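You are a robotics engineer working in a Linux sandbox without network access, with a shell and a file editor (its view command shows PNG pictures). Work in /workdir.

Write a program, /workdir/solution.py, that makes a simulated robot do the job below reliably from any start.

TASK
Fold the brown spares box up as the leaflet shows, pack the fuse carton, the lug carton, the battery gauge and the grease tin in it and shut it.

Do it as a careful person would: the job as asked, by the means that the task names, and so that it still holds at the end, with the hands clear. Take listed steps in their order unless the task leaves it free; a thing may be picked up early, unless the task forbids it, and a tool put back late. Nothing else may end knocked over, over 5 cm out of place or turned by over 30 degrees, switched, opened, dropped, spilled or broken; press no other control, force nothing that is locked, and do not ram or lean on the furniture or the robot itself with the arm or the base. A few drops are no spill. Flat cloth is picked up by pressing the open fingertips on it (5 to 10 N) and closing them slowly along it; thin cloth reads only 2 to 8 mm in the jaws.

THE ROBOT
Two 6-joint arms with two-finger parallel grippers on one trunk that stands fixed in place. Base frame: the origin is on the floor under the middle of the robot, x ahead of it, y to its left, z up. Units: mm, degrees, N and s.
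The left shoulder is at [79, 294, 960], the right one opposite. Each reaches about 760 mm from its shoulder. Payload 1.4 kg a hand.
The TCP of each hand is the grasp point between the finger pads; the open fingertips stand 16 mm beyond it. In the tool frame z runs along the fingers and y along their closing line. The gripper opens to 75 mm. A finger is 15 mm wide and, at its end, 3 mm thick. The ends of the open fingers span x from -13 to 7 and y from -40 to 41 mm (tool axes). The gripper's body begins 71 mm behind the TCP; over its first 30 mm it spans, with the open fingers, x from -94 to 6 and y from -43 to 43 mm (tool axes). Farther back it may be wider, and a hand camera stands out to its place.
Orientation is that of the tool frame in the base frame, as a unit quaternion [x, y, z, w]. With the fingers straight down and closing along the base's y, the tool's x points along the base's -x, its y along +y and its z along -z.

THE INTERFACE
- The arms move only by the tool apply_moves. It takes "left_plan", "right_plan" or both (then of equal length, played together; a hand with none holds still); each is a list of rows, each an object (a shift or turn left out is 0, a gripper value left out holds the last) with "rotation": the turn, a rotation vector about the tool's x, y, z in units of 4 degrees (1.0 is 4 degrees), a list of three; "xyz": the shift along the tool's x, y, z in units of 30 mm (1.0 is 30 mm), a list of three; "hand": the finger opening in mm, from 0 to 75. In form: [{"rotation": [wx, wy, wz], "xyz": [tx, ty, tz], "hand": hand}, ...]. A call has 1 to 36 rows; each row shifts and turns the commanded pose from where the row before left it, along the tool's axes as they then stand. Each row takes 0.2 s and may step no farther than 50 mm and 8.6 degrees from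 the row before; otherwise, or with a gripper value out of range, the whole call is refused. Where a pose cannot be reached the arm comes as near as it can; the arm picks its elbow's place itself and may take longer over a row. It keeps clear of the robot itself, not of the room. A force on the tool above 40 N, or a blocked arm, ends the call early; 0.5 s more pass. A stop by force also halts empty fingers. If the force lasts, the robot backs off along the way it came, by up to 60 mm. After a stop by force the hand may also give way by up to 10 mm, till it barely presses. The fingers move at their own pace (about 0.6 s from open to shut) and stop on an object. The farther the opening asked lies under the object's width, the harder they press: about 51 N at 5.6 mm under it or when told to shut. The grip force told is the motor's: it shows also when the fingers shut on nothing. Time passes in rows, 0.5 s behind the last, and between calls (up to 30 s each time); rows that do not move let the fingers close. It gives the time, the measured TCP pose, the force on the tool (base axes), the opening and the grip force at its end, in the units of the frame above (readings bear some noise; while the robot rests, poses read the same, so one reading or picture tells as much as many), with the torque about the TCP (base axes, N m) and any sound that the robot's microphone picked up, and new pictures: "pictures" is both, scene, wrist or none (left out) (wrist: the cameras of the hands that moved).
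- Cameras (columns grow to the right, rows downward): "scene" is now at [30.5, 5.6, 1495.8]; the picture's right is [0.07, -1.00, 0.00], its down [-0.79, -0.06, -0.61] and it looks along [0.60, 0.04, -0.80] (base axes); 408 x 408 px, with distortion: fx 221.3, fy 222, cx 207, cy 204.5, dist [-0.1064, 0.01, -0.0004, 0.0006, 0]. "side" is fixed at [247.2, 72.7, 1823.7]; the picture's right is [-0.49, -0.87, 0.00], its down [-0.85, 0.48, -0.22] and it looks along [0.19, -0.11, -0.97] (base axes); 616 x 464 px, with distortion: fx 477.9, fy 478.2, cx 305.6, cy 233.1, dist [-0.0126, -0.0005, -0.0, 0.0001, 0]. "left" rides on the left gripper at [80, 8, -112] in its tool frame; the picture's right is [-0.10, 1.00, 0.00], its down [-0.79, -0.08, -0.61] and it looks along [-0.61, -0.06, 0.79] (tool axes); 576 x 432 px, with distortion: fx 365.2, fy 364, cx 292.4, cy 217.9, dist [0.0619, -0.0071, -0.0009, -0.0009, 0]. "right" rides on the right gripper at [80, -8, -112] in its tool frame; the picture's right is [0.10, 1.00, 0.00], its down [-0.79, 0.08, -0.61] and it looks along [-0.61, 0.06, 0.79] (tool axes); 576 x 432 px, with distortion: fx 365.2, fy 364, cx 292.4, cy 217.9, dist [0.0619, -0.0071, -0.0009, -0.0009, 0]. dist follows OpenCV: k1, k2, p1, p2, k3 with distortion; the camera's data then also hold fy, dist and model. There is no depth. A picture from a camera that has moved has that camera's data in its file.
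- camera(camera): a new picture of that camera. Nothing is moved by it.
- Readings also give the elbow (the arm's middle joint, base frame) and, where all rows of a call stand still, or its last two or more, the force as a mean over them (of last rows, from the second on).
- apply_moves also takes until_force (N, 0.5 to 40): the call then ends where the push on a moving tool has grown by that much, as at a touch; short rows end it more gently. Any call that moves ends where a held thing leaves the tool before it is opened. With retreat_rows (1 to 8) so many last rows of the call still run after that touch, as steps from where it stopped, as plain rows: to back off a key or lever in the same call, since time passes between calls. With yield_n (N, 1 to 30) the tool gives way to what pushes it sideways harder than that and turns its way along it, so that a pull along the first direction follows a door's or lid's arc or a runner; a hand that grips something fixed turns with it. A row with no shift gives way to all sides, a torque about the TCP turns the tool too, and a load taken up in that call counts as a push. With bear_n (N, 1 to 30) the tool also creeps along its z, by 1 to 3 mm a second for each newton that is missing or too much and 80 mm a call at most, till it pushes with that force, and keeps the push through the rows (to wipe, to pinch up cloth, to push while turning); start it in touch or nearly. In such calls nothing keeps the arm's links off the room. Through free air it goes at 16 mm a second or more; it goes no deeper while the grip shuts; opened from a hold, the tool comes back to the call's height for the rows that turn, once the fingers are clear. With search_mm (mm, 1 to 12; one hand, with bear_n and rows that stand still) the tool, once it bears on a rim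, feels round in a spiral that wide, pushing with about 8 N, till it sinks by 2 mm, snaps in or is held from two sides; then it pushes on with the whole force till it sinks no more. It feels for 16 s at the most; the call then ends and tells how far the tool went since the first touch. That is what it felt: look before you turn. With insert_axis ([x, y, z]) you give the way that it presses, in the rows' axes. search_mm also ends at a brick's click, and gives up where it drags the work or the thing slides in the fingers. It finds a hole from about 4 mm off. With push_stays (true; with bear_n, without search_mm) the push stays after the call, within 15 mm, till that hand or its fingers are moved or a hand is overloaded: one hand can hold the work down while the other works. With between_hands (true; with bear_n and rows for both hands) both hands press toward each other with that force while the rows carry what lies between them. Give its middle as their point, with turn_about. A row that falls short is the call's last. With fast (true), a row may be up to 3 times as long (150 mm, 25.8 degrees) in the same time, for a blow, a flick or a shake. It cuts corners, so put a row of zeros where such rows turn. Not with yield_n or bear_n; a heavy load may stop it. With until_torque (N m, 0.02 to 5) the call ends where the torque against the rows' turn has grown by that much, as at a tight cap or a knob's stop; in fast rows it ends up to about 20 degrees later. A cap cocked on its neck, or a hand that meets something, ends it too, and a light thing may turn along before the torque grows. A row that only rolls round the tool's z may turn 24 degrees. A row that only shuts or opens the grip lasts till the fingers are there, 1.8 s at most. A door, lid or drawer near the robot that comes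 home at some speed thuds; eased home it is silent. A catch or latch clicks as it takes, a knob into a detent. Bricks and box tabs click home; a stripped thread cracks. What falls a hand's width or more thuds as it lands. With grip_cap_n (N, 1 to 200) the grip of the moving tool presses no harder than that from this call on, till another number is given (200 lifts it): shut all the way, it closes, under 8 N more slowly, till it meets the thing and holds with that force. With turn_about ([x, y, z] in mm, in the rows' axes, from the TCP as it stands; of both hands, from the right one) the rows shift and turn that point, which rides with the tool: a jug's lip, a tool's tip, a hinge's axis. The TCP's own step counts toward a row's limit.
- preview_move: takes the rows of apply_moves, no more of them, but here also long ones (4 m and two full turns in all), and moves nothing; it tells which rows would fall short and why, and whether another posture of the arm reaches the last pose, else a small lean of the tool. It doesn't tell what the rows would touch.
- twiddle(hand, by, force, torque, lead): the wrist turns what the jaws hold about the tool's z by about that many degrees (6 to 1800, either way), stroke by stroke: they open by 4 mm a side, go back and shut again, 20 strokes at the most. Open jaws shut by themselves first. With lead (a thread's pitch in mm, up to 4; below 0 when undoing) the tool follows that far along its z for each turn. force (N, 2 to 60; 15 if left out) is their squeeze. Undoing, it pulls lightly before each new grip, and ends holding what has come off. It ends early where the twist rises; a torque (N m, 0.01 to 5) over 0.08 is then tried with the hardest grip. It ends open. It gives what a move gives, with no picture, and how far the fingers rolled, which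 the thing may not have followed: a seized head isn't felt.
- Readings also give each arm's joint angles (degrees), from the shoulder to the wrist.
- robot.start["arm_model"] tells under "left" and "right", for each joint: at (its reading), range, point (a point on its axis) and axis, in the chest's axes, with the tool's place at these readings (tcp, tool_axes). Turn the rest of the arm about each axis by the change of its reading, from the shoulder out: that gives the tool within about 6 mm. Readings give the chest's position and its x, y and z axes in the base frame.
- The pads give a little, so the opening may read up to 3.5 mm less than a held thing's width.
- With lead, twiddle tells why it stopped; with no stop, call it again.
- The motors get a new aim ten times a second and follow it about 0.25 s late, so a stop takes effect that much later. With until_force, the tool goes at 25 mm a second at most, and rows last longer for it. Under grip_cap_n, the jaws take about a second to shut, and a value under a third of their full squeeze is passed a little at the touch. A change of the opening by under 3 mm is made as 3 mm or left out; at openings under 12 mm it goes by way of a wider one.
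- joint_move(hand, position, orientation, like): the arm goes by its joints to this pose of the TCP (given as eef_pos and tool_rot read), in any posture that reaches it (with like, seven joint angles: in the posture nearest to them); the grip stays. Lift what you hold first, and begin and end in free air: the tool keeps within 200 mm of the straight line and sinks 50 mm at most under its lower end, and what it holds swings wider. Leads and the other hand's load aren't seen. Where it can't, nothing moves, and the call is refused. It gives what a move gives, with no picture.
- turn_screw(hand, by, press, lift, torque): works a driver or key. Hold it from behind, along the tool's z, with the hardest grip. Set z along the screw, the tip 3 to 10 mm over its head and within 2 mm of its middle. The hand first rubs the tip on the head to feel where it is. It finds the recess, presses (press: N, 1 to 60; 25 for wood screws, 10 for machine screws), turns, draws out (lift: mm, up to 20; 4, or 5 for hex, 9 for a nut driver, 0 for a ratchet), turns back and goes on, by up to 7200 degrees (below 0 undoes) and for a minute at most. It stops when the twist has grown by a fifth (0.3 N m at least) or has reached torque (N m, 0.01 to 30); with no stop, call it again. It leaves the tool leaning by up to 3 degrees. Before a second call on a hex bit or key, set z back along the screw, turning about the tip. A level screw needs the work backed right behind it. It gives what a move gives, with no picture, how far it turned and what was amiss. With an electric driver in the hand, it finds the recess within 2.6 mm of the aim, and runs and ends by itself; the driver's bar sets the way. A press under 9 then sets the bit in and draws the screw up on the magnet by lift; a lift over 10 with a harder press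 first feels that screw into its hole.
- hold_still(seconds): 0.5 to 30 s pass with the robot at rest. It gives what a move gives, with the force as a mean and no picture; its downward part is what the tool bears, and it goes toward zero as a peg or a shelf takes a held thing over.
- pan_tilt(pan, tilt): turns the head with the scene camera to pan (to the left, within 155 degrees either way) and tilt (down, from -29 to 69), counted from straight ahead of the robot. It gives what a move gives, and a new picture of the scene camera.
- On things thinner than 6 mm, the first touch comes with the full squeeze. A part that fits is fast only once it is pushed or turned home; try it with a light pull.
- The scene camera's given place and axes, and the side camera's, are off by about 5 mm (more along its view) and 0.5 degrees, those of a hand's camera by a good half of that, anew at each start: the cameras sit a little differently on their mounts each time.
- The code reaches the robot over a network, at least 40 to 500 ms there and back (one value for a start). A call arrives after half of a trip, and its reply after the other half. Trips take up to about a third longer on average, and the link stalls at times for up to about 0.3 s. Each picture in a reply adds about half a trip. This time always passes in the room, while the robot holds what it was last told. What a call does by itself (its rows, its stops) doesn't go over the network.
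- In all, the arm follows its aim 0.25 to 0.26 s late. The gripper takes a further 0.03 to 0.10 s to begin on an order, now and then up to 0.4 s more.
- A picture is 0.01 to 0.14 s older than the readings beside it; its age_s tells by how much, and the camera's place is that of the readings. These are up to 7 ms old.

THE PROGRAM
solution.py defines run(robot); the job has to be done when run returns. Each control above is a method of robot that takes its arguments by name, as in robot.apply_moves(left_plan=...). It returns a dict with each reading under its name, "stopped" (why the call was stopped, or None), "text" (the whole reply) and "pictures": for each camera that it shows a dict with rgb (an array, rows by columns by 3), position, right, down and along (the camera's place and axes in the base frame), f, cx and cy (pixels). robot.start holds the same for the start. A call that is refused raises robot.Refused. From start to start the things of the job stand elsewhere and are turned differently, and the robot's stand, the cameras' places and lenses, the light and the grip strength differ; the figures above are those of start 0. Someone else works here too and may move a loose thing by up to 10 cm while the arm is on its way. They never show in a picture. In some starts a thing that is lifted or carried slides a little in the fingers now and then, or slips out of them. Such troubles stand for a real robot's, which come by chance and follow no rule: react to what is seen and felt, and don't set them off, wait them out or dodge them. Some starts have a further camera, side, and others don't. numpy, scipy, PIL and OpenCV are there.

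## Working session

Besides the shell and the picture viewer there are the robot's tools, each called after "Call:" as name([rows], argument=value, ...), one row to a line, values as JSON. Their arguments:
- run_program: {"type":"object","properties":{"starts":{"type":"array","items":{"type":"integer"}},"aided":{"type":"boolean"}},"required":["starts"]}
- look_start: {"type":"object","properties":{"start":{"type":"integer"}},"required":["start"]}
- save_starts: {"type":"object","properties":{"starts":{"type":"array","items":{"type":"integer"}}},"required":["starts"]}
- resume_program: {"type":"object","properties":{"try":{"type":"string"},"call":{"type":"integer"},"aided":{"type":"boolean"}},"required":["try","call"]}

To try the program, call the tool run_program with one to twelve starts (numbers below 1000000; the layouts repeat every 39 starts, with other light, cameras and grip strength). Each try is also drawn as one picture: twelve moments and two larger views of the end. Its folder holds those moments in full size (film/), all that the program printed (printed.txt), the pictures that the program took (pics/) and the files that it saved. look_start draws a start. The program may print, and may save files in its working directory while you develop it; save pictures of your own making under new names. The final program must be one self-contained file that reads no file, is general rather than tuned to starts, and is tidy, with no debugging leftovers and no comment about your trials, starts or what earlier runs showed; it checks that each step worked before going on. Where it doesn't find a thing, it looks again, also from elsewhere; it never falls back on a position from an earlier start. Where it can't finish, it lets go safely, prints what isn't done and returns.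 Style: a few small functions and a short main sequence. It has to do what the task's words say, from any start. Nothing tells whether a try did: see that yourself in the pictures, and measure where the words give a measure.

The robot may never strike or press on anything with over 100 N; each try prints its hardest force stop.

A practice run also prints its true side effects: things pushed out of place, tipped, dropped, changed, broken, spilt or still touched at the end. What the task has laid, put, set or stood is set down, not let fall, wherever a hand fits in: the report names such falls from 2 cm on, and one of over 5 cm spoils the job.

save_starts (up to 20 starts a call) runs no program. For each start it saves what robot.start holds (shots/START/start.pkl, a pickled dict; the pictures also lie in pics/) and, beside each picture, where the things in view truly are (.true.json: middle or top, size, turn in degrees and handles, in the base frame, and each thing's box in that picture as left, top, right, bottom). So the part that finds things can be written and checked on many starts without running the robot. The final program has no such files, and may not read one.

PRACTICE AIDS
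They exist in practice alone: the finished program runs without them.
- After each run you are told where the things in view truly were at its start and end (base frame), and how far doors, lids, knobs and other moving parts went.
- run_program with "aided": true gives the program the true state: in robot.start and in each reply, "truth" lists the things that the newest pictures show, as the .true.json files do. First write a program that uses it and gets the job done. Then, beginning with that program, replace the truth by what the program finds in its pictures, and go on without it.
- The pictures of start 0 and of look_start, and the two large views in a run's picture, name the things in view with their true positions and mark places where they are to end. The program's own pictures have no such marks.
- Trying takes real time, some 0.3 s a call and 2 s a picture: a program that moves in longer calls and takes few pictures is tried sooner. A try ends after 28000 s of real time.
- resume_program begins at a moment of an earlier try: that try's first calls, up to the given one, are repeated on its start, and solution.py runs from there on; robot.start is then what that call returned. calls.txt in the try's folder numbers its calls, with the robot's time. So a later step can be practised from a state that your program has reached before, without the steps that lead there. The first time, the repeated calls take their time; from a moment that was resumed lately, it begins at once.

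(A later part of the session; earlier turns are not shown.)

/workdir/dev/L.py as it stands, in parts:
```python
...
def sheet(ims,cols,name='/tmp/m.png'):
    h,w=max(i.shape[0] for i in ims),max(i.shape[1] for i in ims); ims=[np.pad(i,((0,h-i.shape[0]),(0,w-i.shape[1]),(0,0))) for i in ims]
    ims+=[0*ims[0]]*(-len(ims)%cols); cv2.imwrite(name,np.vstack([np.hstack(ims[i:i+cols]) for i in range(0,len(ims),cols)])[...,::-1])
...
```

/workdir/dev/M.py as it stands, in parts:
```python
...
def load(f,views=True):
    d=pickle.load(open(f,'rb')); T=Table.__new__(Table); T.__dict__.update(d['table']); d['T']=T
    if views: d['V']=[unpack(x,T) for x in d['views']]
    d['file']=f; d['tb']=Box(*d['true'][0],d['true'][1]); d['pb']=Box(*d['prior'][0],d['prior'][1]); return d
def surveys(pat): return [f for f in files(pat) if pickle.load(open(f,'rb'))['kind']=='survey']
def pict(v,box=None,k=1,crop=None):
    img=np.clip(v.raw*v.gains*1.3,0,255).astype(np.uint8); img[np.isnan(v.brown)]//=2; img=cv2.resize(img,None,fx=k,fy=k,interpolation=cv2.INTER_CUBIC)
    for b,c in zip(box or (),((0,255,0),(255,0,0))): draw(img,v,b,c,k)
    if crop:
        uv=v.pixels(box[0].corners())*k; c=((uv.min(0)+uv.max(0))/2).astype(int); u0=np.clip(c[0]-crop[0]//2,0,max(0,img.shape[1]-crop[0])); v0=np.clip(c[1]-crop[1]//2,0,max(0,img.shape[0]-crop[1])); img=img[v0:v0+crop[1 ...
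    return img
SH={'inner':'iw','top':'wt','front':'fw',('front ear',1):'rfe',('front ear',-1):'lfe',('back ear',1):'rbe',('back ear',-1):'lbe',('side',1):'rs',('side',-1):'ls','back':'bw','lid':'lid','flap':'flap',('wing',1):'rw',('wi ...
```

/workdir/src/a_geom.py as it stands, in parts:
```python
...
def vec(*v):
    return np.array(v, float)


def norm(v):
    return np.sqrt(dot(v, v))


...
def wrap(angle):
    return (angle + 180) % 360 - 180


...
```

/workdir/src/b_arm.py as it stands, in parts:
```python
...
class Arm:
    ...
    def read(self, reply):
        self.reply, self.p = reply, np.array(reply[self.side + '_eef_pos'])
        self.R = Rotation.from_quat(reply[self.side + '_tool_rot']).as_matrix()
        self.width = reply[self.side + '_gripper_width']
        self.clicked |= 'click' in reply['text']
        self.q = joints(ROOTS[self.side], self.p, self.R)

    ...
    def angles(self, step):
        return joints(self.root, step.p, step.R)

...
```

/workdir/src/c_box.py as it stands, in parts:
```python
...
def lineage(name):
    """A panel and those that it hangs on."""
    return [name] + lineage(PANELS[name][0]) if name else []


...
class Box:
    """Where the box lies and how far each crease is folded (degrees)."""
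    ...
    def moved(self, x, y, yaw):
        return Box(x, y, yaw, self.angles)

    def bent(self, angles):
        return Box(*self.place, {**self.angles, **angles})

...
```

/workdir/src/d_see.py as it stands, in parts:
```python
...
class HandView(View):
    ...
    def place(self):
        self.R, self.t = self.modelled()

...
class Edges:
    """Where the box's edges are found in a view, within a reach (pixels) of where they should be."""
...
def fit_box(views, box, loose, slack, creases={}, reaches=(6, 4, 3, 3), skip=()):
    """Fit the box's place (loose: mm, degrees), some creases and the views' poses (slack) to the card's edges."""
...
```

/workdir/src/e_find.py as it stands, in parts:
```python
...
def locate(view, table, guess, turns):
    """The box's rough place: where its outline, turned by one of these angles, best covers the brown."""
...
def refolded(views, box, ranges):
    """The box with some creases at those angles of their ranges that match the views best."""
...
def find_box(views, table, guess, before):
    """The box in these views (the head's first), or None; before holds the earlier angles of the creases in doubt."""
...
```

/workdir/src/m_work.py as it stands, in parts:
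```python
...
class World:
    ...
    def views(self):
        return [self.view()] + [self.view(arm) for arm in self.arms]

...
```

```bash
cd /workdir; dev/q 094 75 420 | grep -v '^  ' | tail -22; ls runs/094_start75/look_06* | tr '\n' ' '; sed -n 75,205p src/d_see.py
```

```text
629 t1566 TOW l [588 213.] [-61 51.] L2,1 [429,51,24 bw=33 lid=6] {e3,-8,-8 bw=40 fus off 86 views6} again: the box cannot be made out [] {e3,-8,-8 bw=40 fus off 86 views6} again: the box cannot be made out [] {e3,-8,-8 bw=40 fus off 86 views6} again: the box cannot be made out [] {e3,-8,-8 bw=40 fus off 86 views6} again: the box cannot be made out [] {e3,-8,-8 bw=40 fus off 86 views6} again: the box cannot be made
675 t1586 packing the fuse carton l [180 0] look_at [ 3 -2 0.] 740.0 1.00 L1,1 v-4 v-4 v-1 packed [ 2 2 -0.] 0.92 [lbe=88] {e1,5,1 iw=84 wt=69 rfe=76 lfe=84 rbe=106 lbe=103 bw=38 lid=1 flap=57 rw=79 lw=103}
698 t1859 packing the lug carton l [180 -15] look_at [-1 0 -2.] 740.0 0.97 L0,7 v-6 v-5 v-2 packed [-1 3 -0.] 0.79 [rbe=86] {e1,5,0 iw=84 wt=69 rfe=76 lfe=84 rbe=106 lbe=103 bw=38 lid=1 flap=57 rw=79 lw=103}
720 t1903 packing the battery gauge r [270 0] look_at [-1 -1 2.] 740.0 0.92 L0,5 v-3 v2 v2 packed [ 0 -1 -0.] 0.81 [] {e1,5,0 iw=84 wt=69 rfe=76 lfe=84 rbe=106 lbe=103 bw=38 lid=1 flap=57 rw=79 lw=103}
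743 t1947 SLIDE l -1 [426 41 26.] L0,3 s12/1 s12/1 [418,39,26] {e2,5,-0 iw=84 wt=69 rfe=76 lfe=83 rbe=106 lbe=103 bw=38 lid=1 flap=57 rw=79 lw=103}
757 t1986 packing the grease tin r [ 0 -30] look_at [-2 1 0.] 740.0 0.87 L1,6 v-1 v-0 v-0 packed [-1 -0 0.] 0.60 [ls=89] {e2,5,-0 iw=84 wt=69 rfe=76 lfe=83 rbe=106 lbe=103 bw=38 lid=1 flap=57 rw=79 lw=103}
780 t2035 shutting the lid l [ 0 1 -15] [-46 -36 22.] L-1,5 L-1,5 L-2,2
 794 bw90 lid37 flap35 box [ 2 -2.] 1 A [ 41 101.] B [-109 113.] edge [-48 175.] [126 64.] L-4,2
 797 bw90 lid56 flap36 box [ 4 -2.] 2 A [27 85.] B [-110 113.] edge [-83 126.] [146 63.] L-4,0
 800 bw90 lid64 flap36 box [4 0.] 1 A [23 78.] B [-110 113.] edge [-92 105.] [152 60.]
 803 bw90 lid64 flap45 box [4 0.] 1 A [23 78.] B [-93 75.] edge [-89 100.] [-1 11 1 0 0 1.]
 805 bw90 lid64 flap46 box [4 0.] 1 A [24 78.] B [-93 75.] edge [-89 99.] [-1 10 2 1 0 2.]
 807 bw90 lid64 flap46 box [4 0.] 1 A [24 78.] B [-93 75.] edge [-89 99.] [-1 10 2 1 0 3.]
 809 bw90 lid64 flap47 box [3 1.] 0 A [24 78.] B [-93 75.] edge [-88 99.] [-0 10 1 1 0 4.]
 811 bw90 lid62 flap52 box [3 1.] 0 A [24 80.] B [-91 76.] edge [-86 100.] [0 8 1 1 1 5.]
 813 bw90 lid62 flap57 box [3 1.] 0 A [24 80.] B [-89 74.] edge [-85 98.] [0 6 3 1 2 6.]
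 815 bw90 lid60 flap74 box [3 1.] 0 A [25 81.] B [-78 70.] edge [-75 94.] [ 1 0 -1 3 3 5.]
 817 bw89 lid60 flap84 box [3 1.] 0 A [26 82.] B [-71 66.] edge [-69 91.] [ 1 -0 -3 3 4 5.]
 819 bw89 lid60 flap104 box [3 1.] 0 A [26 82.] B [-61 60.] edge [-57 86.] [ 1 -4 -1 3 4 5.]
 821 bw91 lid92 flap88 box [ 2 -0.] 0 A [20 50.] B [-44 64.] edge [-67 3.] [ 2 -17 -4 6 -3 4.]
 825 bw91 lid92 flap88 box [ 2 -0.] 0 A [19 50.] B [-113 118.] edge [-67 3.] [180 58.] [rbe=90 lbe=91 bw=88 lid=95 flap=88] {iw=84 wt=69 rfe=76 lfe=83 rbe=106 lbe=103 flap=62 rw=79 lw=103}
 end[417,38,25 iw=99 wt=80 fw=90 rfe=90 lfe=90 rbe=90 lbe=91 rs=90 ls=89 bw=88 lid=95 flap=88 rw=92 lw=93]
runs/094_start75/look_0610.pkl runs/094_start75/look_0619.pkl runs/094_start75/look_0621.pkl runs/094_start75/look_0629.pkl runs/094_start75/look_0631.pkl runs/094_start75/look_0642.pkl runs/094_start75/look_0648.pkl runs/094_start75/look_0654.pkl runs/094_start75/look_0660.pkl runs/094_start75/look_0666.pkl runs/094_start75/look_0672.pkl runs/094_start75/look_0675.pkl runs/094_start75/look_0684.pkl runs/094_start75/look_0698.pkl         self.brown[cv2.dilate(hand, np.ones((9, 9), np.uint8)) > 0] = np.nan

    def mounted(self):
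        return turned(self.arm.mount[3:]) @ self.arm.camera[0], self.arm.camera[1] + self.arm.mount[:3]

    def modelled(self):
        p, R = chain(self.arm.root, self.q + self.arm.joint_error(self.q, self.torque, self.slack))[:2]
        Q, t = self.mounted()
        return R @ Q, p + R @ t

    def place(self):
        self.R, self.t = self.modelled()

    def tip_pixels(self):
        R, t = self.mounted()
        tip = SEEN_TIP + vec(0, self.width / 2, 0)
        return self.lens((np.array([tip, tip * vec(1, -1, 1)]) - t) @ R)


def rough_match(view, box, span=30, turn=8, step=3):
    """Shift and turn a view over the table until the flat blank's outline fits; gives the score."""
    xs, ys = np.arange(-220, 220, 1.5), np.arange(-260, 390, 1.5)
    grid = box.t + np.stack([*np.meshgrid(xs, ys), np.full((len(ys), len(xs)), 2.)], -1) @ box.R.T
    top = sample(view.brown, view.pixels(grid))
    top[(grid - view.t) @ view.R[:, 2] < 20] = np.nan
    top = cv2.GaussianBlur(np.nan_to_num(np.clip(top / .06, -1, 1)).astype(np.float32), (0, 0), 1)
    rim = box.contours(view.t)[0] & (EDGE_PANEL > 0)
    P, out, eye = EDGE_AT[rim][::2, :2], EDGE_OUT[rim][::2, :2], (view.t - box.t) @ box.R
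    d = np.arange(-span, span + .1, step)
    shifts, tried = np.stack(np.meshgrid(d, d), -1).reshape(-1, 1, 2), []
    for a in np.arange(-turn, turn + .1, 1.5):
        Q = turned(a * EZ)[:2, :2]
        inner, outer = (sample(top, ((P + k * out - eye[:2]) @ Q.T + eye[:2] + shifts - (xs[0], ys[0])) / 1.5)
                        for k in (-3, 3))
        score = np.nansum(np.minimum(inner, -outer).clip(-.5, 1) - .5 * (-inner).clip(0, 1), 1)
        score -= .03 * np.hypot(*shifts[:, 0].T) + .1 * abs(a)
        tried.append((score.max(), a, *shifts[score.argmax(), 0]))
    score, a, dx, dy = max(tried)
    view.R, view.t = turned(-a * EZ) @ view.R, view.t - turned(-a * EZ) @ box.way(dx, dy)
    return score


class Edges:
    """Where the box's edges are found in a view, within a reach (pixels) of where they should be."""

    def __init__(self, view, box, reach, skip=()):
        P, out, normal = box.edges()
        clear, over = box.contours(view.t, view.table_edge)
        wanted = np.array([not set(skip) & set(lineage(name)) for name in PANELS])[EDGE_PANEL]
        index = np.nonzero((clear | over) & wanted & ((P - view.t) @ view.R[:, 2] > 30))[0]
        P, out, normal, clear = P[index], out[index], normal[index], clear[index]
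        face = -HALF * np.sign(dot(view.t - P, normal) * dot(view.t - P, out))[:, None]
        uv, along, outward = view.pixels(P + normal * face + np.stack([0 * out, cross(out, normal), out]))
        n = unit((along - uv)[:, ::-1] * (1, -1))
        n *= np.sign(dot(outward - uv, n))[:, None]
        s = np.arange(-reach - 3, reach + 3.1)
        brown, shade = (sample(image, uv[:, None] + s[:, None] * n[:, None]) for image in (view.brown, view.shade))
        inner, outer, s = (brown[:, :-6] + brown[:, 1:-5]) / 2, (brown[:, 6:] + brown[:, 5:-1]) / 2, s[3:-3]
        drop = np.where(clear[:, None], (outer < .02) * (brown[:, 2:-4] - brown[:, 4:-2]) / .04,
                        abs(shade[:, 2:-4] - shade[:, 4:-2]) / .12)
        drop = np.nan_to_num(drop * (inner > .04))
        k, i = (drop * (1 - .3 * (s / reach) ** 2)).argmax(1), np.arange(len(P))
        good = (drop[i, k] > 1) & (k > 0) & (k < len(s) - 1)
        k = k.clip(1, len(s) - 2)
        a, b, c = drop[i, k - 1], drop[i, k], drop[i, k + 1]
        off = s[k] + np.clip((a - c) / (2 * (a - 2 * b + c) - 1e-9), -1, 1)
        self.view, self.index, self.face, self.n = view, index[good], face[good], n[good]
        self.seen, self.weight = (uv + off[:, None] * n)[good], np.where(clear, 1, .4)[good]
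        inner, outer = inner[:, reach], outer[:, reach]
        shown = np.isfinite(inner + outer)
        self.found, self.wrong = (good & clear).sum(), (~good & ((inner < -.04) | clear & (abs(outer - .2) < .12))).sum()
        merit = np.where(good, 1 - .5 * (off / reach) ** 2, -.3 - .7 * (inner < 0) - .3 * clear * (outer > .04))
        self.score = (merit * np.where(clear, 1, .6) * norm(along - uv) * norm(P - view.t) / view.f[0])[shown].sum()

    def misfit(self, edges):
        P, _, normal = (part[self.index] for part in edges)
        return dot(self.view.pixels(P + normal * self.face) - self.seen, self.n)


def fit_box(views, box, loose, slack, creases={}, reaches=(6, 4, 3, 3), skip=()):
    """Fit the box's place (loose: mm, degrees), some creases and the views' poses (slack) to the card's edges."""
    spread = np.r_[loose[0], loose, list(creases.values()), np.tile(np.repeat(slack, 3), len(views))]
    poses, x = [(view.R, view.t) for view in views], np.zeros(len(spread))

    def state(x):
        place, angles, moves = np.split(x * spread, (3, 3 + len(creases)))
        for view, (R, t), move in zip(views, poses, moves.reshape(-1, 6)):
            view.R, view.t = turned(move[3:]) @ R, t + move[:3]
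        return Box(*(box.place + place), {**box.angles, **{n: box.angles[n] + d for n, d in zip(creases, angles)}})

    def misfit(x):
        edges = state(x).edges()
        return np.concatenate([match.misfit(edges) for match in matches])
    for reach in reaches:
        guess = state(x)
        matches = [Edges(view, guess, reach, skip) for view in views]
        r = misfit(x)
        J = np.array([(misfit(x + e / 100) - r) * 100 for e in np.eye(len(x))]).T
        for _ in range(3):
            w = .25 * np.concatenate([match.weight for match in matches]) / (1 + (4 * r / reach) ** 2)
            H = J.T @ (J * w[:, None]) + np.eye(len(x))
            x = x - np.linalg.solve(H, J.T @ (w * r) + x)
            r = misfit(x)
    found = state(x)
    found.support, found.wrong = np.sum([(match.found, match.wrong) for match in matches], axis=0)
    found.doubt = np.linalg.inv(H) * np.outer(spread, spread)
    return found


def agrees(fit):
    return fit.wrong < 12 + .4 * fit.support


def fingertips(views):
    """Where the two open fingers end in a hand's pictures, or None."""
    image, found = np.percentile([v.rgb.max(2) for v in views], 70, axis=0).astype(np.float32), []
    for u, v in views[0].tip_pixels().astype(int) - 30:
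        patch = cv2.resize(image[v:v + 60, u:u + 60], None, fx=4, fy=4, interpolation=cv2.INTER_CUBIC)
        dark = patch < (np.percentile(patch, 2) + np.median(patch[:40])) / 2
        _, labels = cv2.connectedComponents(dark.astype(np.uint8))
        low = labels[-1][labels[-1] > 0]
        ys, xs = np.nonzero(labels == np.bincount(low).argmax()) if len(low) else ([0], [0])
        end = xs[ys < min(ys) + 12] if min(ys) > 4 else [0]
        if not 8 < np.ptp(end) < 44:
            return None
        found.append((u + (end.mean() + .5) / 4 - .5, v + ys.min() / 4 - .5))
    return np.array(found)
```

```bash
cd /workdir/dev; export OMP_NUM_THREADS=1; cat > d71.py <<'EOF'
exec(open('M.py').read())
d=load('/workdir/runs/094_start75/look_0642.pkl'); V=d['V'][:3]
print(d['prior'],d['true'],d['before'])
sheet([pict(v,[d['tb'],d['pb']],3 if not v.side else 1,(500,420)) for v in V],3)
for b in (d['pb'],d['tb'],d['pb'].moved(*d['tb'].place)):
    f=fit_box(list(map(copy,V)),b,(3,1),(1,.2)); print(f.place.round(),f.support,f.wrong,[(Edges(v,f,3).found,Edges(v,f,3).wrong) for v in V])
_ag=agrees
def agrees(f):
    print('  ',np.round(f.place),f.support,f.wrong,{SH[k]:round(a) for k,a in f.angles.items() if k!='base'}); return _ag(f)
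find_box(V,d['T'],d['pb'],d['before'])
EOF
time python3 d71.py
```

```text
((np.float64(443.0284856145638), np.float64(42.4959687821534), np.float64(16.193248114777774)), {'base': 0, 'front': 90, 'top': 81, 'inner': 99, 'back': np.float64(40.16415044232462), 'lid': np.float64(6.711532731045209), 'flap': np.float64(42.43455137714486), ('side', 1): np.float64(89.7438182130956), ('front ear', 1): 90, ('back ear', 1): np.float64(87.1314061631056), ('wing', 1): np.float64(96.2629608651688), ('side', -1): np.float64(91.97141058304811), ('front ear', -1): np.float64(90.09169725553971), ('back ear', -1): np.float64(88.3962002456153), ('wing', -1): np.float64(92.58924916530178)}) ((np.float64(437.62299845929925), np.float64(49.0052613184084), np.float64(24.349603973734844)), {'base': 0, 'front': 89.5, 'top': 80.0, 'inner': 99.1, 'back': 32.7, 'lid': 6.5, 'flap': 44.9, ('side', 1): 90.3, ('front ear', 1): 89.6, ('back ear', 1): 90.0, ('wing', 1): 92.6, ('side', -1): 89.7, ('front ear', -1): 89.6, ('back ear', -1): 90.0, ('wing', -1): 92.7}) {}Traceback (most recent call last):
  File "/workdir/dev/d71.py", line 6, in <module>
    f=fit_box(list(map(copy,V)),b,(3,1),(1,.2)); print(f.place.round(),f.support,f.wrong,[(Edges(v,f,3).found,Edges(v,f,3).wrong) for v in V])
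                                                       ^^^^^^^^^^^^^
AttributeError: 'tuple' object has no attribute 'round'. Did you mean: 'count'?

real	0m0.558s
user	0m0.507s
sys	0m0.044s
```

View /tmp/m.png

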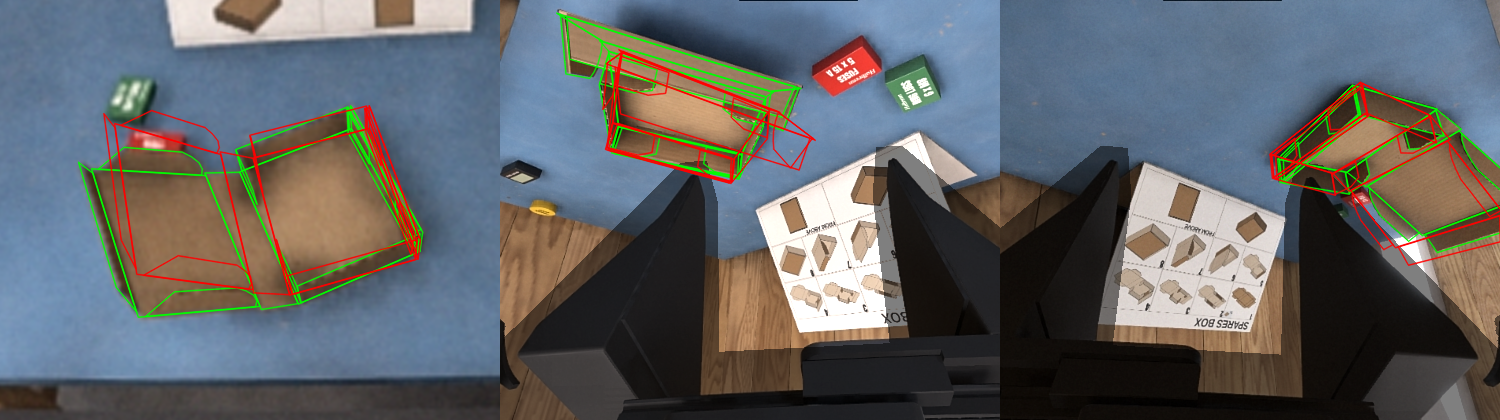

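```bash
cd /workdir/dev; export OMP_NUM_THREADS=1; sed -i 's/print(f.place.round()/print(np.round(f.place)/; s/^print(d\[.prior.\].*//' d71.py; cat >> d71.py <<'EOF'
_s=settled
def settled(*a):
    r=_s(*a); print('   settled',np.round(a[1].place),'->',np.round(r[1].place),round(r[0]),r[1].support,r[1].wrong); return r
find_box(V,d['T'],d['pb'],d['before'])
EOF
time python3 d71.py;  dev/q 094 75 420 2>/dev/null | head -0; cd ..; dev/q 094 75 300 | grep -v '^  ' | tail -30 | head -9
```

```text
[441.  45.  20.] 315 428 [(np.int64(168), np.int64(161)), (np.int64(50), np.int64(220)), (np.int64(68), np.int64(90))]
[440.  48.  24.] 645 86 [(np.int64(269), np.int64(19)), (np.int64(131), np.int64(106)), (np.int64(153), np.int64(37))]
[437.  49.  25.] 444 322 [(np.int64(226), np.int64(94)), (np.int64(80), np.int64(178)), (np.int64(130), np.int64(55))]
   [437.  50.  25.] 448 317 {'fw': 90, 'wt': 81, 'iw': 99, 'bw': 40, 'lid': 7, 'flap': 42, 'rs': 90, 'rfe': 90, 'rbe': 87, 'rw': 96, 'ls': 92, 'lfe': 90, 'lbe': 88, 'lw': 93}
   [446.  45.  19.] 440 333 {'fw': 109, 'wt': 47, 'iw': 45, 'bw': 5, 'lid': 16, 'flap': 93, 'rs': 106, 'rfe': 105, 'rbe': 57, 'rw': 51, 'ls': 86, 'lfe': 87, 'lbe': 68, 'lw': 88}
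   settled [443.  42.  16.] -> [438.  49.  24.] 222 428 324
   settled [432.  56.  22.] -> [437.  50.  25.] 234 451 316
   [437.  50.  25.] 448 317 {'fw': 90, 'wt': 81, 'iw': 99, 'bw': 40, 'lid': 7, 'flap': 42, 'rs': 90, 'rfe': 90, 'rbe': 87, 'rw': 96, 'ls': 92, 'lfe': 90, 'lbe': 88, 'lw': 93}
   settled [443.  42.  16.] -> [448.  44.  17.] -13 1 22
   settled [432.  56.  22.] -> [435.  57.  23.] -13 1 22
   [446.  45.  19.] 440 333 {'fw': 109, 'wt': 47, 'iw': 45, 'bw': 5, 'lid': 16, 'flap': 93, 'rs': 106, 'rfe': 105, 'rbe': 57, 'rw': 51, 'ls': 86, 'lfe': 87, 'lbe': 68, 'lw': 88}
485 t1166 ASIDE fuse carton [320 576 0.] look_at [ 0 1 -3.] 740.0 1.00 v2 []
501 t1227 SLIDE r -1 [439 -43 31.] L0,2 s23/3 s23/3 s22/3 s23/4 s24/4 s25/4 s25/4 s25/4 s22/4 s7/1 s6/1 s7/1 s8/1 s7/2 s9/2 s10/2 s11/2 s18/4 [432,-54,31]
531 t1287 F right wing l [111 211 0 -1] L0,1 [440,-47,31 rw=93]
546 t1344 SLIDE r -1 [445 40 16.] L0,2 s11/2 s10/2 s10/2 s11/2 s12/2 [433,42,17]
563 t1396 raising the lid l [ 30 287 30 -1] [-45 0 3.] L0,1 L0,0 lift [-5 -3 -2.] lift [-4 -3 -1.] [rbe=88 lbe=87 bw=19 flap=45] {flap=34}
583 t1449 raising the back wall l [0 1 0] [ -0 -10 3.] L1,1 L-1,3 [rbe=90 lbe=90 bw=39 lid=8]
599 t1495 packing the fuse carton l [180 0] look_at [-3 4 0.] 740.0 1.00 ~ *thud L0,-1 again: the fuse carton is not in the fingers []
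619 t1542 TOW l [663 186.] [-75 27.] L3,-1 []
629 t1566 TOW l [588 213.] [-61 51.] L2,1 [429,51,24 bw=33 lid=6] {e3,-8,-8 bw=40 fus off 86 views6} again: the box cannot be made out [] {e3,-8,-8 bw=40 fus off 86 views6} again: the box cannot be made out [] {e3,-8,-8 bw=40 fus off 86 views6} again: the box cannot be made out [] {e3,-8,-8 bw=40 
real	0m28.230s
user	0m28.149s
sys	0m0.076s
```

```bash
cd /workdir/dev; export OMP_NUM_THREADS=1; cat > d72.py <<'EOF'
exec(open('M.py').read())
import sys
def find2(views, table, guess, before):
    doubted = before
    for span in (21, 180):
        rough = locate(views[0], table, guess, range(-span, span + 1, 3))
        _, box, seen = max((settled(views, start, before) for start in (guess, rough)), key=lambda option: option[0])
        ranges = {name: np.sort((angle, guess.angles[name])) + vec(-span, span + 14) for name, angle in doubted.items()}
        box = max((refolded(seen, start, ranges) for start in (box, box.bent(doubted))[:1 + (len(before) > 1)]),
                  key=partial(match, seen))
        limbs = {lineage(name)[-2] for name in doubted}
        raised = {name: angle for name, angle in box.angles.items() if abs(angle) > 3}
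        box = fit_box(seen, box, (3, 1), (1, .2), {n: 3 for n in {**raised, **doubted} if limbs & set(lineage(n))})
        if not agrees(box) and MID:
            box = fit_box(seen, box, (3, 1), (1, .2), dict.fromkeys(raised, 4), (24, 16, 10, 6, 4, 3))
        if agrees(box):
            return box
        doubted = {**{name: guess.angles[name] for name in raised}, **before}
def err(b,t):
    if not b: return 'none'
    return '%.0f,%.0f '%(norm((b.t-t.t)[:2]),wrap(b.yaw-t.yaw))+' '.join('%s%+.0f'%(SH[k],b.angles[k]-a) for k,a in t.angles.items() if abs(b.angles[k]-a)>8)
cases=[('/workdir/runs/094_start75/look_0642.pkl',None)]; rng=np.random.default_rng(1)
for run in ('094_start58','094_start60','094_start63','094_start68','094_start70','094_start71','094_start76'):
    S=surveys(run); cases+=[(S[-4],'back'),(S[len(S)//3],'side')]
for f,kind in cases[int(sys.argv[1])::2]:
    d=load(f); V=d['V'][:3]; t=Box(*d['found'][0],d['found'][1]) if kind else d['tb']; g=d['pb']
    if kind:
        k='back' if kind=='back' else ('side',1)
        g=t.moved(*(t.place+rng.normal(size=3)*(8,8,6))).bent({k:min(t.angles[k]+rng.choice((8,14,25)),105)})
    out=[]
    for F,MID in ((find_box,0),(find2,0),(find2,1)):
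        t0=time.time(); out.append('%s (%.0fs)'%(err(F(V,d['T'],g,{}),t),time.time()-t0))
    print(f[-16:],err(g,t),*out,sep=' | ',flush=True)
EOF
(python3 d72.py 0 > /tmp/a0 2>&1 & python3 d72.py 1 > /tmp/a1 2>&1; wait); cat /tmp/a0 /tmp/a1
```

```text
75/look_0642.pkl | 8,-8  | none (15s) | 2,0 wt-60 iw+9 flap-9 rfe+15 lfe+11 (9s) | 3,0  (1s)
58/look_0284.pkl | 7,2 rs+15 | 0,-0 rs+15 (0s) | 0,-0 rs+15 (0s) | 0,-0 rs+15 (0s)
60/look_0308.pkl | 8,-3 rs+13 | 1,0 rs+13 (0s) | 1,0 rs+13 (0s) | 1,0 rs+13 (0s)
63/look_0343.pkl | 5,2 rs+16 | 0,0 rs+16 (0s) | 0,0 rs+16 (0s) | 0,0 rs+16 (0s)
68/look_0282.pkl | 7,-1 rs+13 | 1,0 rs+13 (0s) | 1,0 rs+13 (0s) | 1,0 rs+13 (0s)
70/look_0275.pkl | 6,0 rs+14 | 0,-0  (9s) | 0,-0  (5s) | 0,0  (0s)
71/look_0253.pkl | 7,0 rs+14 | 1,0 rs+14 (0s) | 1,0 rs+14 (0s) | 1,0 rs+14 (0s)
76/look_0254.pkl | 11,6 rs+18 | 0,0 rs+18 (0s) | 0,0 rs+18 (0s) | 0,0 rs+18 (0s)
58/look_0747.pkl | 7,2 bw+25 | none (15s) | 4,-0 fw+11 wt+29 iw-22 flap+13 rbe+10 lbe+9 lw-25 (8s) | 1,0 bw+10 lid-9 (1s)
60/look_0773.pkl | 8,-3 bw+25 | none (17s) | 3,-1 iw-41 flap+16 rfe-9 rbe+15 lfe+15 (10s) | 3,-1 lid-10 (1s)
63/look_0844.pkl | 5,2 bw+25 | 8,0 fw+17 wt-44 iw+69 bw-9 flap+10 rfe-12 rbe+14 ls+10 (17s) | 5,-0 fw+11 wt-29 iw-39 (9s) | 4,-0  (1s)
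68/look_0741.pkl | 7,-1 bw+25 | none (17s) | 2,0 fw+13 wt-36 iw+53 bw-11 lid+10 flap+16 (10s) | 0,-0  (0s)
70/look_0700.pkl | 6,0 bw+14 | 4,0 fw+16 wt-44 iw+15 rfe+20 lfe+15 lw-17 (17s) | 2,-0 fw+10 wt-31 iw+50 lw-12 (9s) | 2,-0  (1s)
71/look_0703.pkl | 7,0 bw+14 | none (15s) | 3,-1 fw+10 wt-42 iw+59 flap-9 rbe+10 lbe+9 lw-19 (9s) | 3,-0  (1s)
76/look_0701.pkl | 11,6 bw+25 | none (19s) | 1,0 fw+8 wt-42 iw+59 lbe+16 lw-25 (9s) | 3,-0  (0s)
```

```bash
cd /workdir; cat src/i_fold.py
```

```text
# ---------------------------------------------------------------- the folds

def crease_line(box, name, along):
    """A point of a panel's crease, the crease's axis, and the way out from it over the flat blank."""
    parent, hinge, axis, _ = PANELS[name]
    return box.at(*(hinge + along * axis), parent), box.way(*axis, parent), box.way(*cross(EZ, axis), parent)


def astride(out, outer, tilt, roll):
    """Fingers down and closing along out, with this finger outermost; tilted along the crease and rolled about it."""
    return turned(roll * cross(out, EZ)) @ turned(-tilt * out) @ frame(-EZ, outer * cross(EZ, out))


class Pinch(Task):
    """Start a flat panel's fold: one fingertip presses beside the crease, the other's pad rolls the edge up."""
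    inset, squeeze, press, roll, ease, learning, tries = 5, 20, 14, 49, 0, .8, 14

    def __init__(self, name, width, goal, shift, after=()):
        self.name, self.width, self.goal, self.after, self.result = name, width, goal, after, {name: goal}
        self.ways = [(.1 * abs(along), (along, outer)) for along in (0, shift, -shift) for outer in (1, -1)]
        self.touches = [n for n in PANELS if name in lineage(n)] + lineage(name)

    def __str__(self):
        return 'lifting the ' + title(self.name)

    def done(self, box):
        return box.angles[self.name] >= self.goal - self.ease * len(self.tried)

    def step(self, box, way, roll, opening, inset, lift=0, inner=0, outer=0, moment=0):
        along, finger = way
        point, axis, out = crease_line(box, self.name, along)
        tip = point - inset * out + (HALF + lift) * EZ
        step = with_tip(tip, astride(out, finger, 0, roll), opening, -finger)
        return step.pushing(-inner * EZ, tip, moment * axis).pushing(-outer * EZ, step.tip(finger))

    def hover(self, box, way):
        return self.step(box, way, -3, 75, 14, 60)

    def path(self, box, way):
        return [self.hover(box, way), self.step(box, way, -4, self.width + self.inset + 4, self.inset, 0, self.press, 3),
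                self.step(box, way, self.roll, self.width, 0, 0, self.press, 0, .25)]

    def footing(self, way):
        point, _, out = crease_line(Box(0, 0, 0), self.name, way[0])
        return [(point + d * out)[:2] for d in (-20, self.width + 10)]

    def do(self, world, arm, way, _):
        box = approach(world, arm, self.hover(world.box, way))
        rest, (point, axis, out) = box.angles[self.name], crease_line(box, self.name, way[0])
        first, span = self.inset + self.learning * arm.creep * (rest < 26), self.width * cosd(rest)
        opening, roll = span + first + 3.5, self.roll if rest < 26 else 30
        at, level, d, press = partial(self.step, box, way), -np.degrees(np.arcsin(3 / opening)), first, self.press

        def inset():
            return np.clip((point - arm.pose().tip(-way[1])) @ out, -5, 20)
        arm.go(at(level, opening, d, 30), at(level, opening, d, 8), pace=15)
        d += first - inset()
        arm.go(at(level, opening, d, 5), at(level, opening, d), at(level, opening, d, 0, press / 2, press / 2 - 1), pace=4)
        level += turn_of(arm.pose().R @ arm.step.R.T) @ axis
        d, lift = inset(), (arm.pose().tip(-way[1]) - arm.step.tip(-way[1]))[2]
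        arm.go(at(level, opening, d, lift, press - 1, 3), pace=4)
        arm.grip = self.squeeze
        arm.go(*[at(level, span - 1.5 + d, d, lift, press - 1, 3)] * 3, pace=3)
        d, width = inset(), arm.width
        if self.learning and rest < 10:
            arm.creep = np.clip(arm.creep + np.clip(span - 1.5 - width, -4, 6), -4, 12)
        arm.go(at(level + 2, width, d, lift, press, 0, .12), at(roll, width, d, lift, press, 0, .25), pace=80)
        print(' w%.0f>%.0f d%.0f>%.0f' % (width, arm.width, d, inset()), end='')  #DEV
        d = inset()
        arm.go(at(roll / 2, arm.width, d, lift, 8), pace=25)
        arm.grip = 0
        arm.go(at(roll / 2, opening + 4, d, lift, 2), at(10, opening + 4, d, 20), pace=8)
        arm.go(self.hover(box, way), pace=20)


class TopPinch(Pinch):
    """The fingertip keeps off the narrow wall top, or the inner wall's crease would give; the hand rolls between the ears."""
    inset, squeeze, press, roll, ease, learning = 9, 15, 16, 42, .8, 0

    def __init__(self, ears, behind):
        super().__init__('top', 53.3, 17, 0, ears)
        self.behind = behind
        self.ways, self.touches = [(0, (24, -1)), (0, (-24, 1))], self.touches + [ear.name for ear in ears]


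class Twist(Task):
    """Take a panel by its faces and fold it far past square, since the card springs back."""

    def __init__(self, name, goal=0, after=()):
        self.name, self.goal, self.after, self.result = name, goal, after, {name: 87}
        self.touches = [n for n in PANELS if name in lineage(n)]

    def __str__(self):
        return 'folding the ' + title(self.name)

    def done(self, box):
        return box.angles[self.name] >= self.goal - 2.5 * len(self.tried)

    def step(self, box, way, angle, opening, back=0):
        tip, lean, finger = way
        box, z = box.bent({self.name: angle}), turned(lean * EZ) @ cross(PANELS[self.name][2], EZ)
        R = frame(box.way(*z, self.name), finger * box.way(*cross(EZ, z), self.name))
        return with_tip(box.at(*tip, HALF, self.name) - back * R[:, 2], R, opening)

    def check_grip(self, arm):
        arm.wait()
        if arm.width < .8:
            raise Trouble('the fingers missed the ' + title(self.name))


class Handle(Twist):
    """A raised panel that hinges on one lying on the table; pushing down on the crease keeps that one there."""

    def __init__(self, name, goal=0, after=()):
        super().__init__(name, goal, after)
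        _, hinge, axis, outline = PANELS[name]
        self.out = cross(EZ, axis)
        self.width = ((outline - hinge) @ self.out).max()
        depth = max(19, self.width - 27)
        self.ways = [(.1 * abs(lean) + .05 * abs(along), ((hinge + along * axis + depth * self.out)[:2], lean, finger))
                     for along in (0, 30, -30) for lean in (0, 15, -15, 30, -30, 45, -45) for finger in (1, -1)]

    def loaded(self, box, way, angle, moment=0, down=8):
        point, axis, _ = crease_line(box, self.name, 0)
        step = self.step(box, way, angle, 3)
        return step.pushing(-down * EZ, point + axis * ((step.tip() - point) @ axis), moment * axis)

    def path(self, box, way):
        return [self.step(box, way, 82, 55, 45), self.step(box, way, 82, 55), self.loaded(box, way, 87, 0, 3)]

    def footing(self, way):
        return [way[0] - 20 * self.out[:2]]

    def take(self, world, arm, way):
        box = approach(world, arm, self.step(world.box, way, 82, 55, 45))
        rest, out = box.angles[self.name], crease_line(box, self.name, 0)[2]
        shift = out * max(0, self.width * cosd(rest) - 21) - EZ * np.interp(rest, (35, 60), (7, 0))
        arm.go(*(step.but(shift) for step in Handle.path(self, box, way)[:2]))
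        arm.grip = 30
        arm.go(self.loaded(box, way, 87, 0, 3), pace=4)
        arm.grip = 200
        self.check_grip(arm)
        return box

    def leave(self, world, arm, way, box):
        arm.grip, world.box = 0, box
        arm.go(self.step(box, way, 89, 55))
        arm.go(self.step(box, way, 85, 55, 45))


class Wall(Handle):
    def __init__(self, name, goal, after, moment, seconds):
        super().__init__(name, goal, after)
        self.turns, self.seconds = ((120, .15), (135, .2), (148, .3), (155, moment)), seconds
        self.result.update({ear: -28 for ear in PANELS if PANELS[ear][0] == name})

    def path(self, box, way):
        return super().path(box, way)[::2] + [self.loaded(box, way, *turn) for turn in (self.turns[0], self.turns[-1])]

    def footing(self, way):
        return [way[0] - d * self.out[:2] for d in (10, 140)]

    def do(self, world, arm, way, _):
        box = self.take(world, arm, way)
        arm.go(*(self.loaded(box, way, *turn) for turn in self.turns), pace=8)
        world.robot.hold_still(seconds=self.seconds)
        arm.go(self.loaded(box, way, 120, 0, 5), self.loaded(box, way, 90, 0, 3))
        self.leave(world, arm, way, box)


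def best_tow(world, arms, tips, shift, items=None):
    """An arm, its step and the shift, to pull a thing along with a fingertip on one of these points; or None."""
    found = []
    for arm in arms:
        steps, room, cost = presses(world, arm, world.box, tips, 7, items)
        room = least(room, *(arm_room(world, arm, steps.but(shift + up * EZ), items=items) for up in (0, 60)))
        found += [(room[k] - cost[k], arm, steps[k], shift) for k in np.argsort(cost - room)[:1] if room[k] > ENOUGH]
    return max(found, key=lambda option: option[0])[1:] if found else None


def tow(world, *grips):
    for arm, step, _ in grips:
        press_down(world, arm, step)
    play({arm: [step.but(part * shift).pushing(step.force + 3.3 * unit(shift)) for part in np.linspace(.1, 1, 6)]
          for arm, step, shift in grips}, 8)
    for arm, _, _ in grips:
        lift_off(arm)
    park(world, *world.arms)


def towing(world, place):
    """A move that pulls the box to a place: with one fingertip, or with one of each hand if it is to turn; or None."""
    box, end = world.box, world.box.moved(*place)
    if end.yaw == box.yaw:
        grip = best_tow(world, world.arms, box.spots([(0, 45), (30, 45), (-30, 45)]), end.t - box.t)
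        return grip and partial(tow, world, grip)
    for arms, ys in itertools.product((world.arms, world.arms[::-1]), ((-50, 220), (-50, 160), (10, 240))):
        grips = [best_tow(world, [arm], box.spots([(0, y)]), end.at(0, y) - box.at(0, y)) for arm, y in zip(arms, ys)]
        if all(grips) and 'lid' in box.flat():
            (_, a, a_shift), (_, b, b_shift) = grips
            if all(apart(arms[0], a.but(part * a_shift), arms[1], b.but(part * b_shift)) > 20 for part in (0, .5, 1)):
                return partial(tow, world, *grips)


def handles(box):
    """The sides that stand high enough to be taken by their faces; the hand keeps off ears that are folded in."""
    found = [Handle(('side', s)) for s in (1, -1) if box.angles['side', s] >= 35]
    for handle in found:
        handle.touches = [name for name in handle.touches if name == handle.name or box.angles[name] < 45]
        others = [name for name in PANELS if name not in box.loose_ears()]
        handle.ways = [(cost, way) for cost, way in handle.ways
                       if box.gap(hand_balls(*handle.loaded(box, way, 87).but(opening=55).parts[:3]), others) > 18]
    return found


def slide(world, handle, arm, way, path):
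    """Slide the box along a path by a raised side; where it catches, draw it back and bear down harder, once."""
    world.before = {handle.name: world.box.angles[handle.name],
                    **{ear: 40 for ear in world.box.loose_ears() if handle.name in lineage(ear)}}
    box = handle.take(world, arm, way).bent({handle.name: max(45, world.before[handle.name])})
    boxes, k = [box.moved(*p) for p in path + np.linspace(vec(*box.place) - path[0], 0, len(path))], 0

    def follows(a, b, down):
        drag = (.3 + .5 * down + .3 * len(world.packed)) * unit(b.t - a.t)
        arm.go(handle.loaded(b, way, 89, 0, down).pushing(drag), pace=18)
        print(' s%.0f/%.0f' % (norm(arm.pose().tip() - arm.step.tip()), norm(turn_of(arm.pose().R @ arm.step.R.T))), end='')  #DEV
        return norm(arm.pose().tip() - arm.step.tip()) < 27 and norm(turn_of(arm.pose().R @ arm.step.R.T)) < 9
    for down in (3, 6):
        while k + 1 < len(boxes) and follows(boxes[k], boxes[k + 1], down):
            k += 1
        if k + 1 < len(boxes):
            caught, k, world.heading = boxes[k + 1], max(k - 1, 0), []
            follows(caught, boxes[k], down)
    arm.go(handle.loaded(boxes[k], way, 89, 0, 1))
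    handle.leave(world, arm, way, boxes[k])
    park(world, arm)


def sliding(world, path):
    """A move that takes the box as far along a path as one grip allows, and that part of the path; or None."""
    found = []
    for handle in handles(world.box):
        rooms, costs = np.minimum.accumulate(way_rooms(world, handle, path)), handle.costs()
        found += [(n + (rooms[n, i, k] - costs[i, k]) / 50, partial(slide, world, handle, world.arms[i], handle.ways[k][1]), n)
                  for n, i, k in np.argwhere(rooms >= ENOUGH) if n > 1]
    if found:
        _, move, n = max(found, key=lambda option: option[0])
        return partial(move, path[:n + 1]), path[:n + 1]
    for n, turning in itertools.product(range(len(path) - 1, 0, -2), (True, False)):
        end = vec(*path[n, :2], path[n, 2] if turning and abs(path[n, 2] - path[0, 2]) > 6 else path[0, 2])
        straight = np.linspace(path[0], end, n + 1)
        room = np.minimum(*lying_room(world, straight)[:2])
        move = slide_length(path[0], end) > 20 and room[1:].min() > min(room[0], -15) and towing(world, end)
        if move:
            return move, straight


class Ear(Twist):
    """An ear of a standing side, taken from above while the other hand holds the box down."""
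    hold = 12

    def __init__(self, name, goal, after):
        super().__init__(name, goal, after)
        self.s, self.f = name[1], PANELS[name][2][0]
        self.ways = [(.1 * abs(lean - 10) + 4 * (finger < 0),
                      (vec(138 - 16 * cosd(lean), 112 - 16 * sind(lean)) * (self.s, self.f),
                       self.s * self.f * (lean - 90), self.s * self.f * finger))
                     for finger, leans in ((1, (-15, 0, 15, 30, 45)), (-1, (15, 25, 35, 45))) for lean in leans]

    def path(self, box, way):
        if not self.ready():
            box = box.bent({('side', self.s): 88, self.name: -30})
        rest = box.angles[self.name]
        return [self.step(box, way, *at) for at in ((rest, 30, 40), (rest, 30), (.7 * rest + 46, 3),
                                                    (.3 * rest + 107, 3), (153, 3), (85, 20, 40))]

    def holds(self, box, way):
        return [(x, y) for y in (-self.f * 45, 110, 170, -100, 240) for x in (-60 * self.s, 0, 60 * self.s)
                if y > -70 or 'front' in box.flat()]

    def do(self, world, arm, way, hold):
        box = approach(world, arm, self.path(world.box, way)[0])
        rest, (point, axis, _) = box.angles[self.name], crease_line(box, self.name, 0)
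        lever = (point - hold.tip()) * (1, 1, 0)

        def turning(angle, moment):
            force = 1000 * moment * axis[2] * cross(lever, EZ) / (lever @ lever)
            return self.step(box, way, angle, 3).pushing(force, point, moment * axis)
        arm.go(*self.path(box, way)[:2])
        arm.grip = 200
        arm.go(turning(rest, 0))
        self.check_grip(arm)
        arm.go(*(turning(angle, .08) for angle in np.linspace(rest, 153, 14)[1:]), turning(153, .25), pace=10)
        world.robot.hold_still(seconds=10)
        arm.go(*(turning(angle, 0) for angle in (136, 119, 102, 85)))
        arm.grip = 0
        arm.go(self.step(box, way, 85, 20))
        arm.go(self.step(box, way, 85, 20, 40))
```

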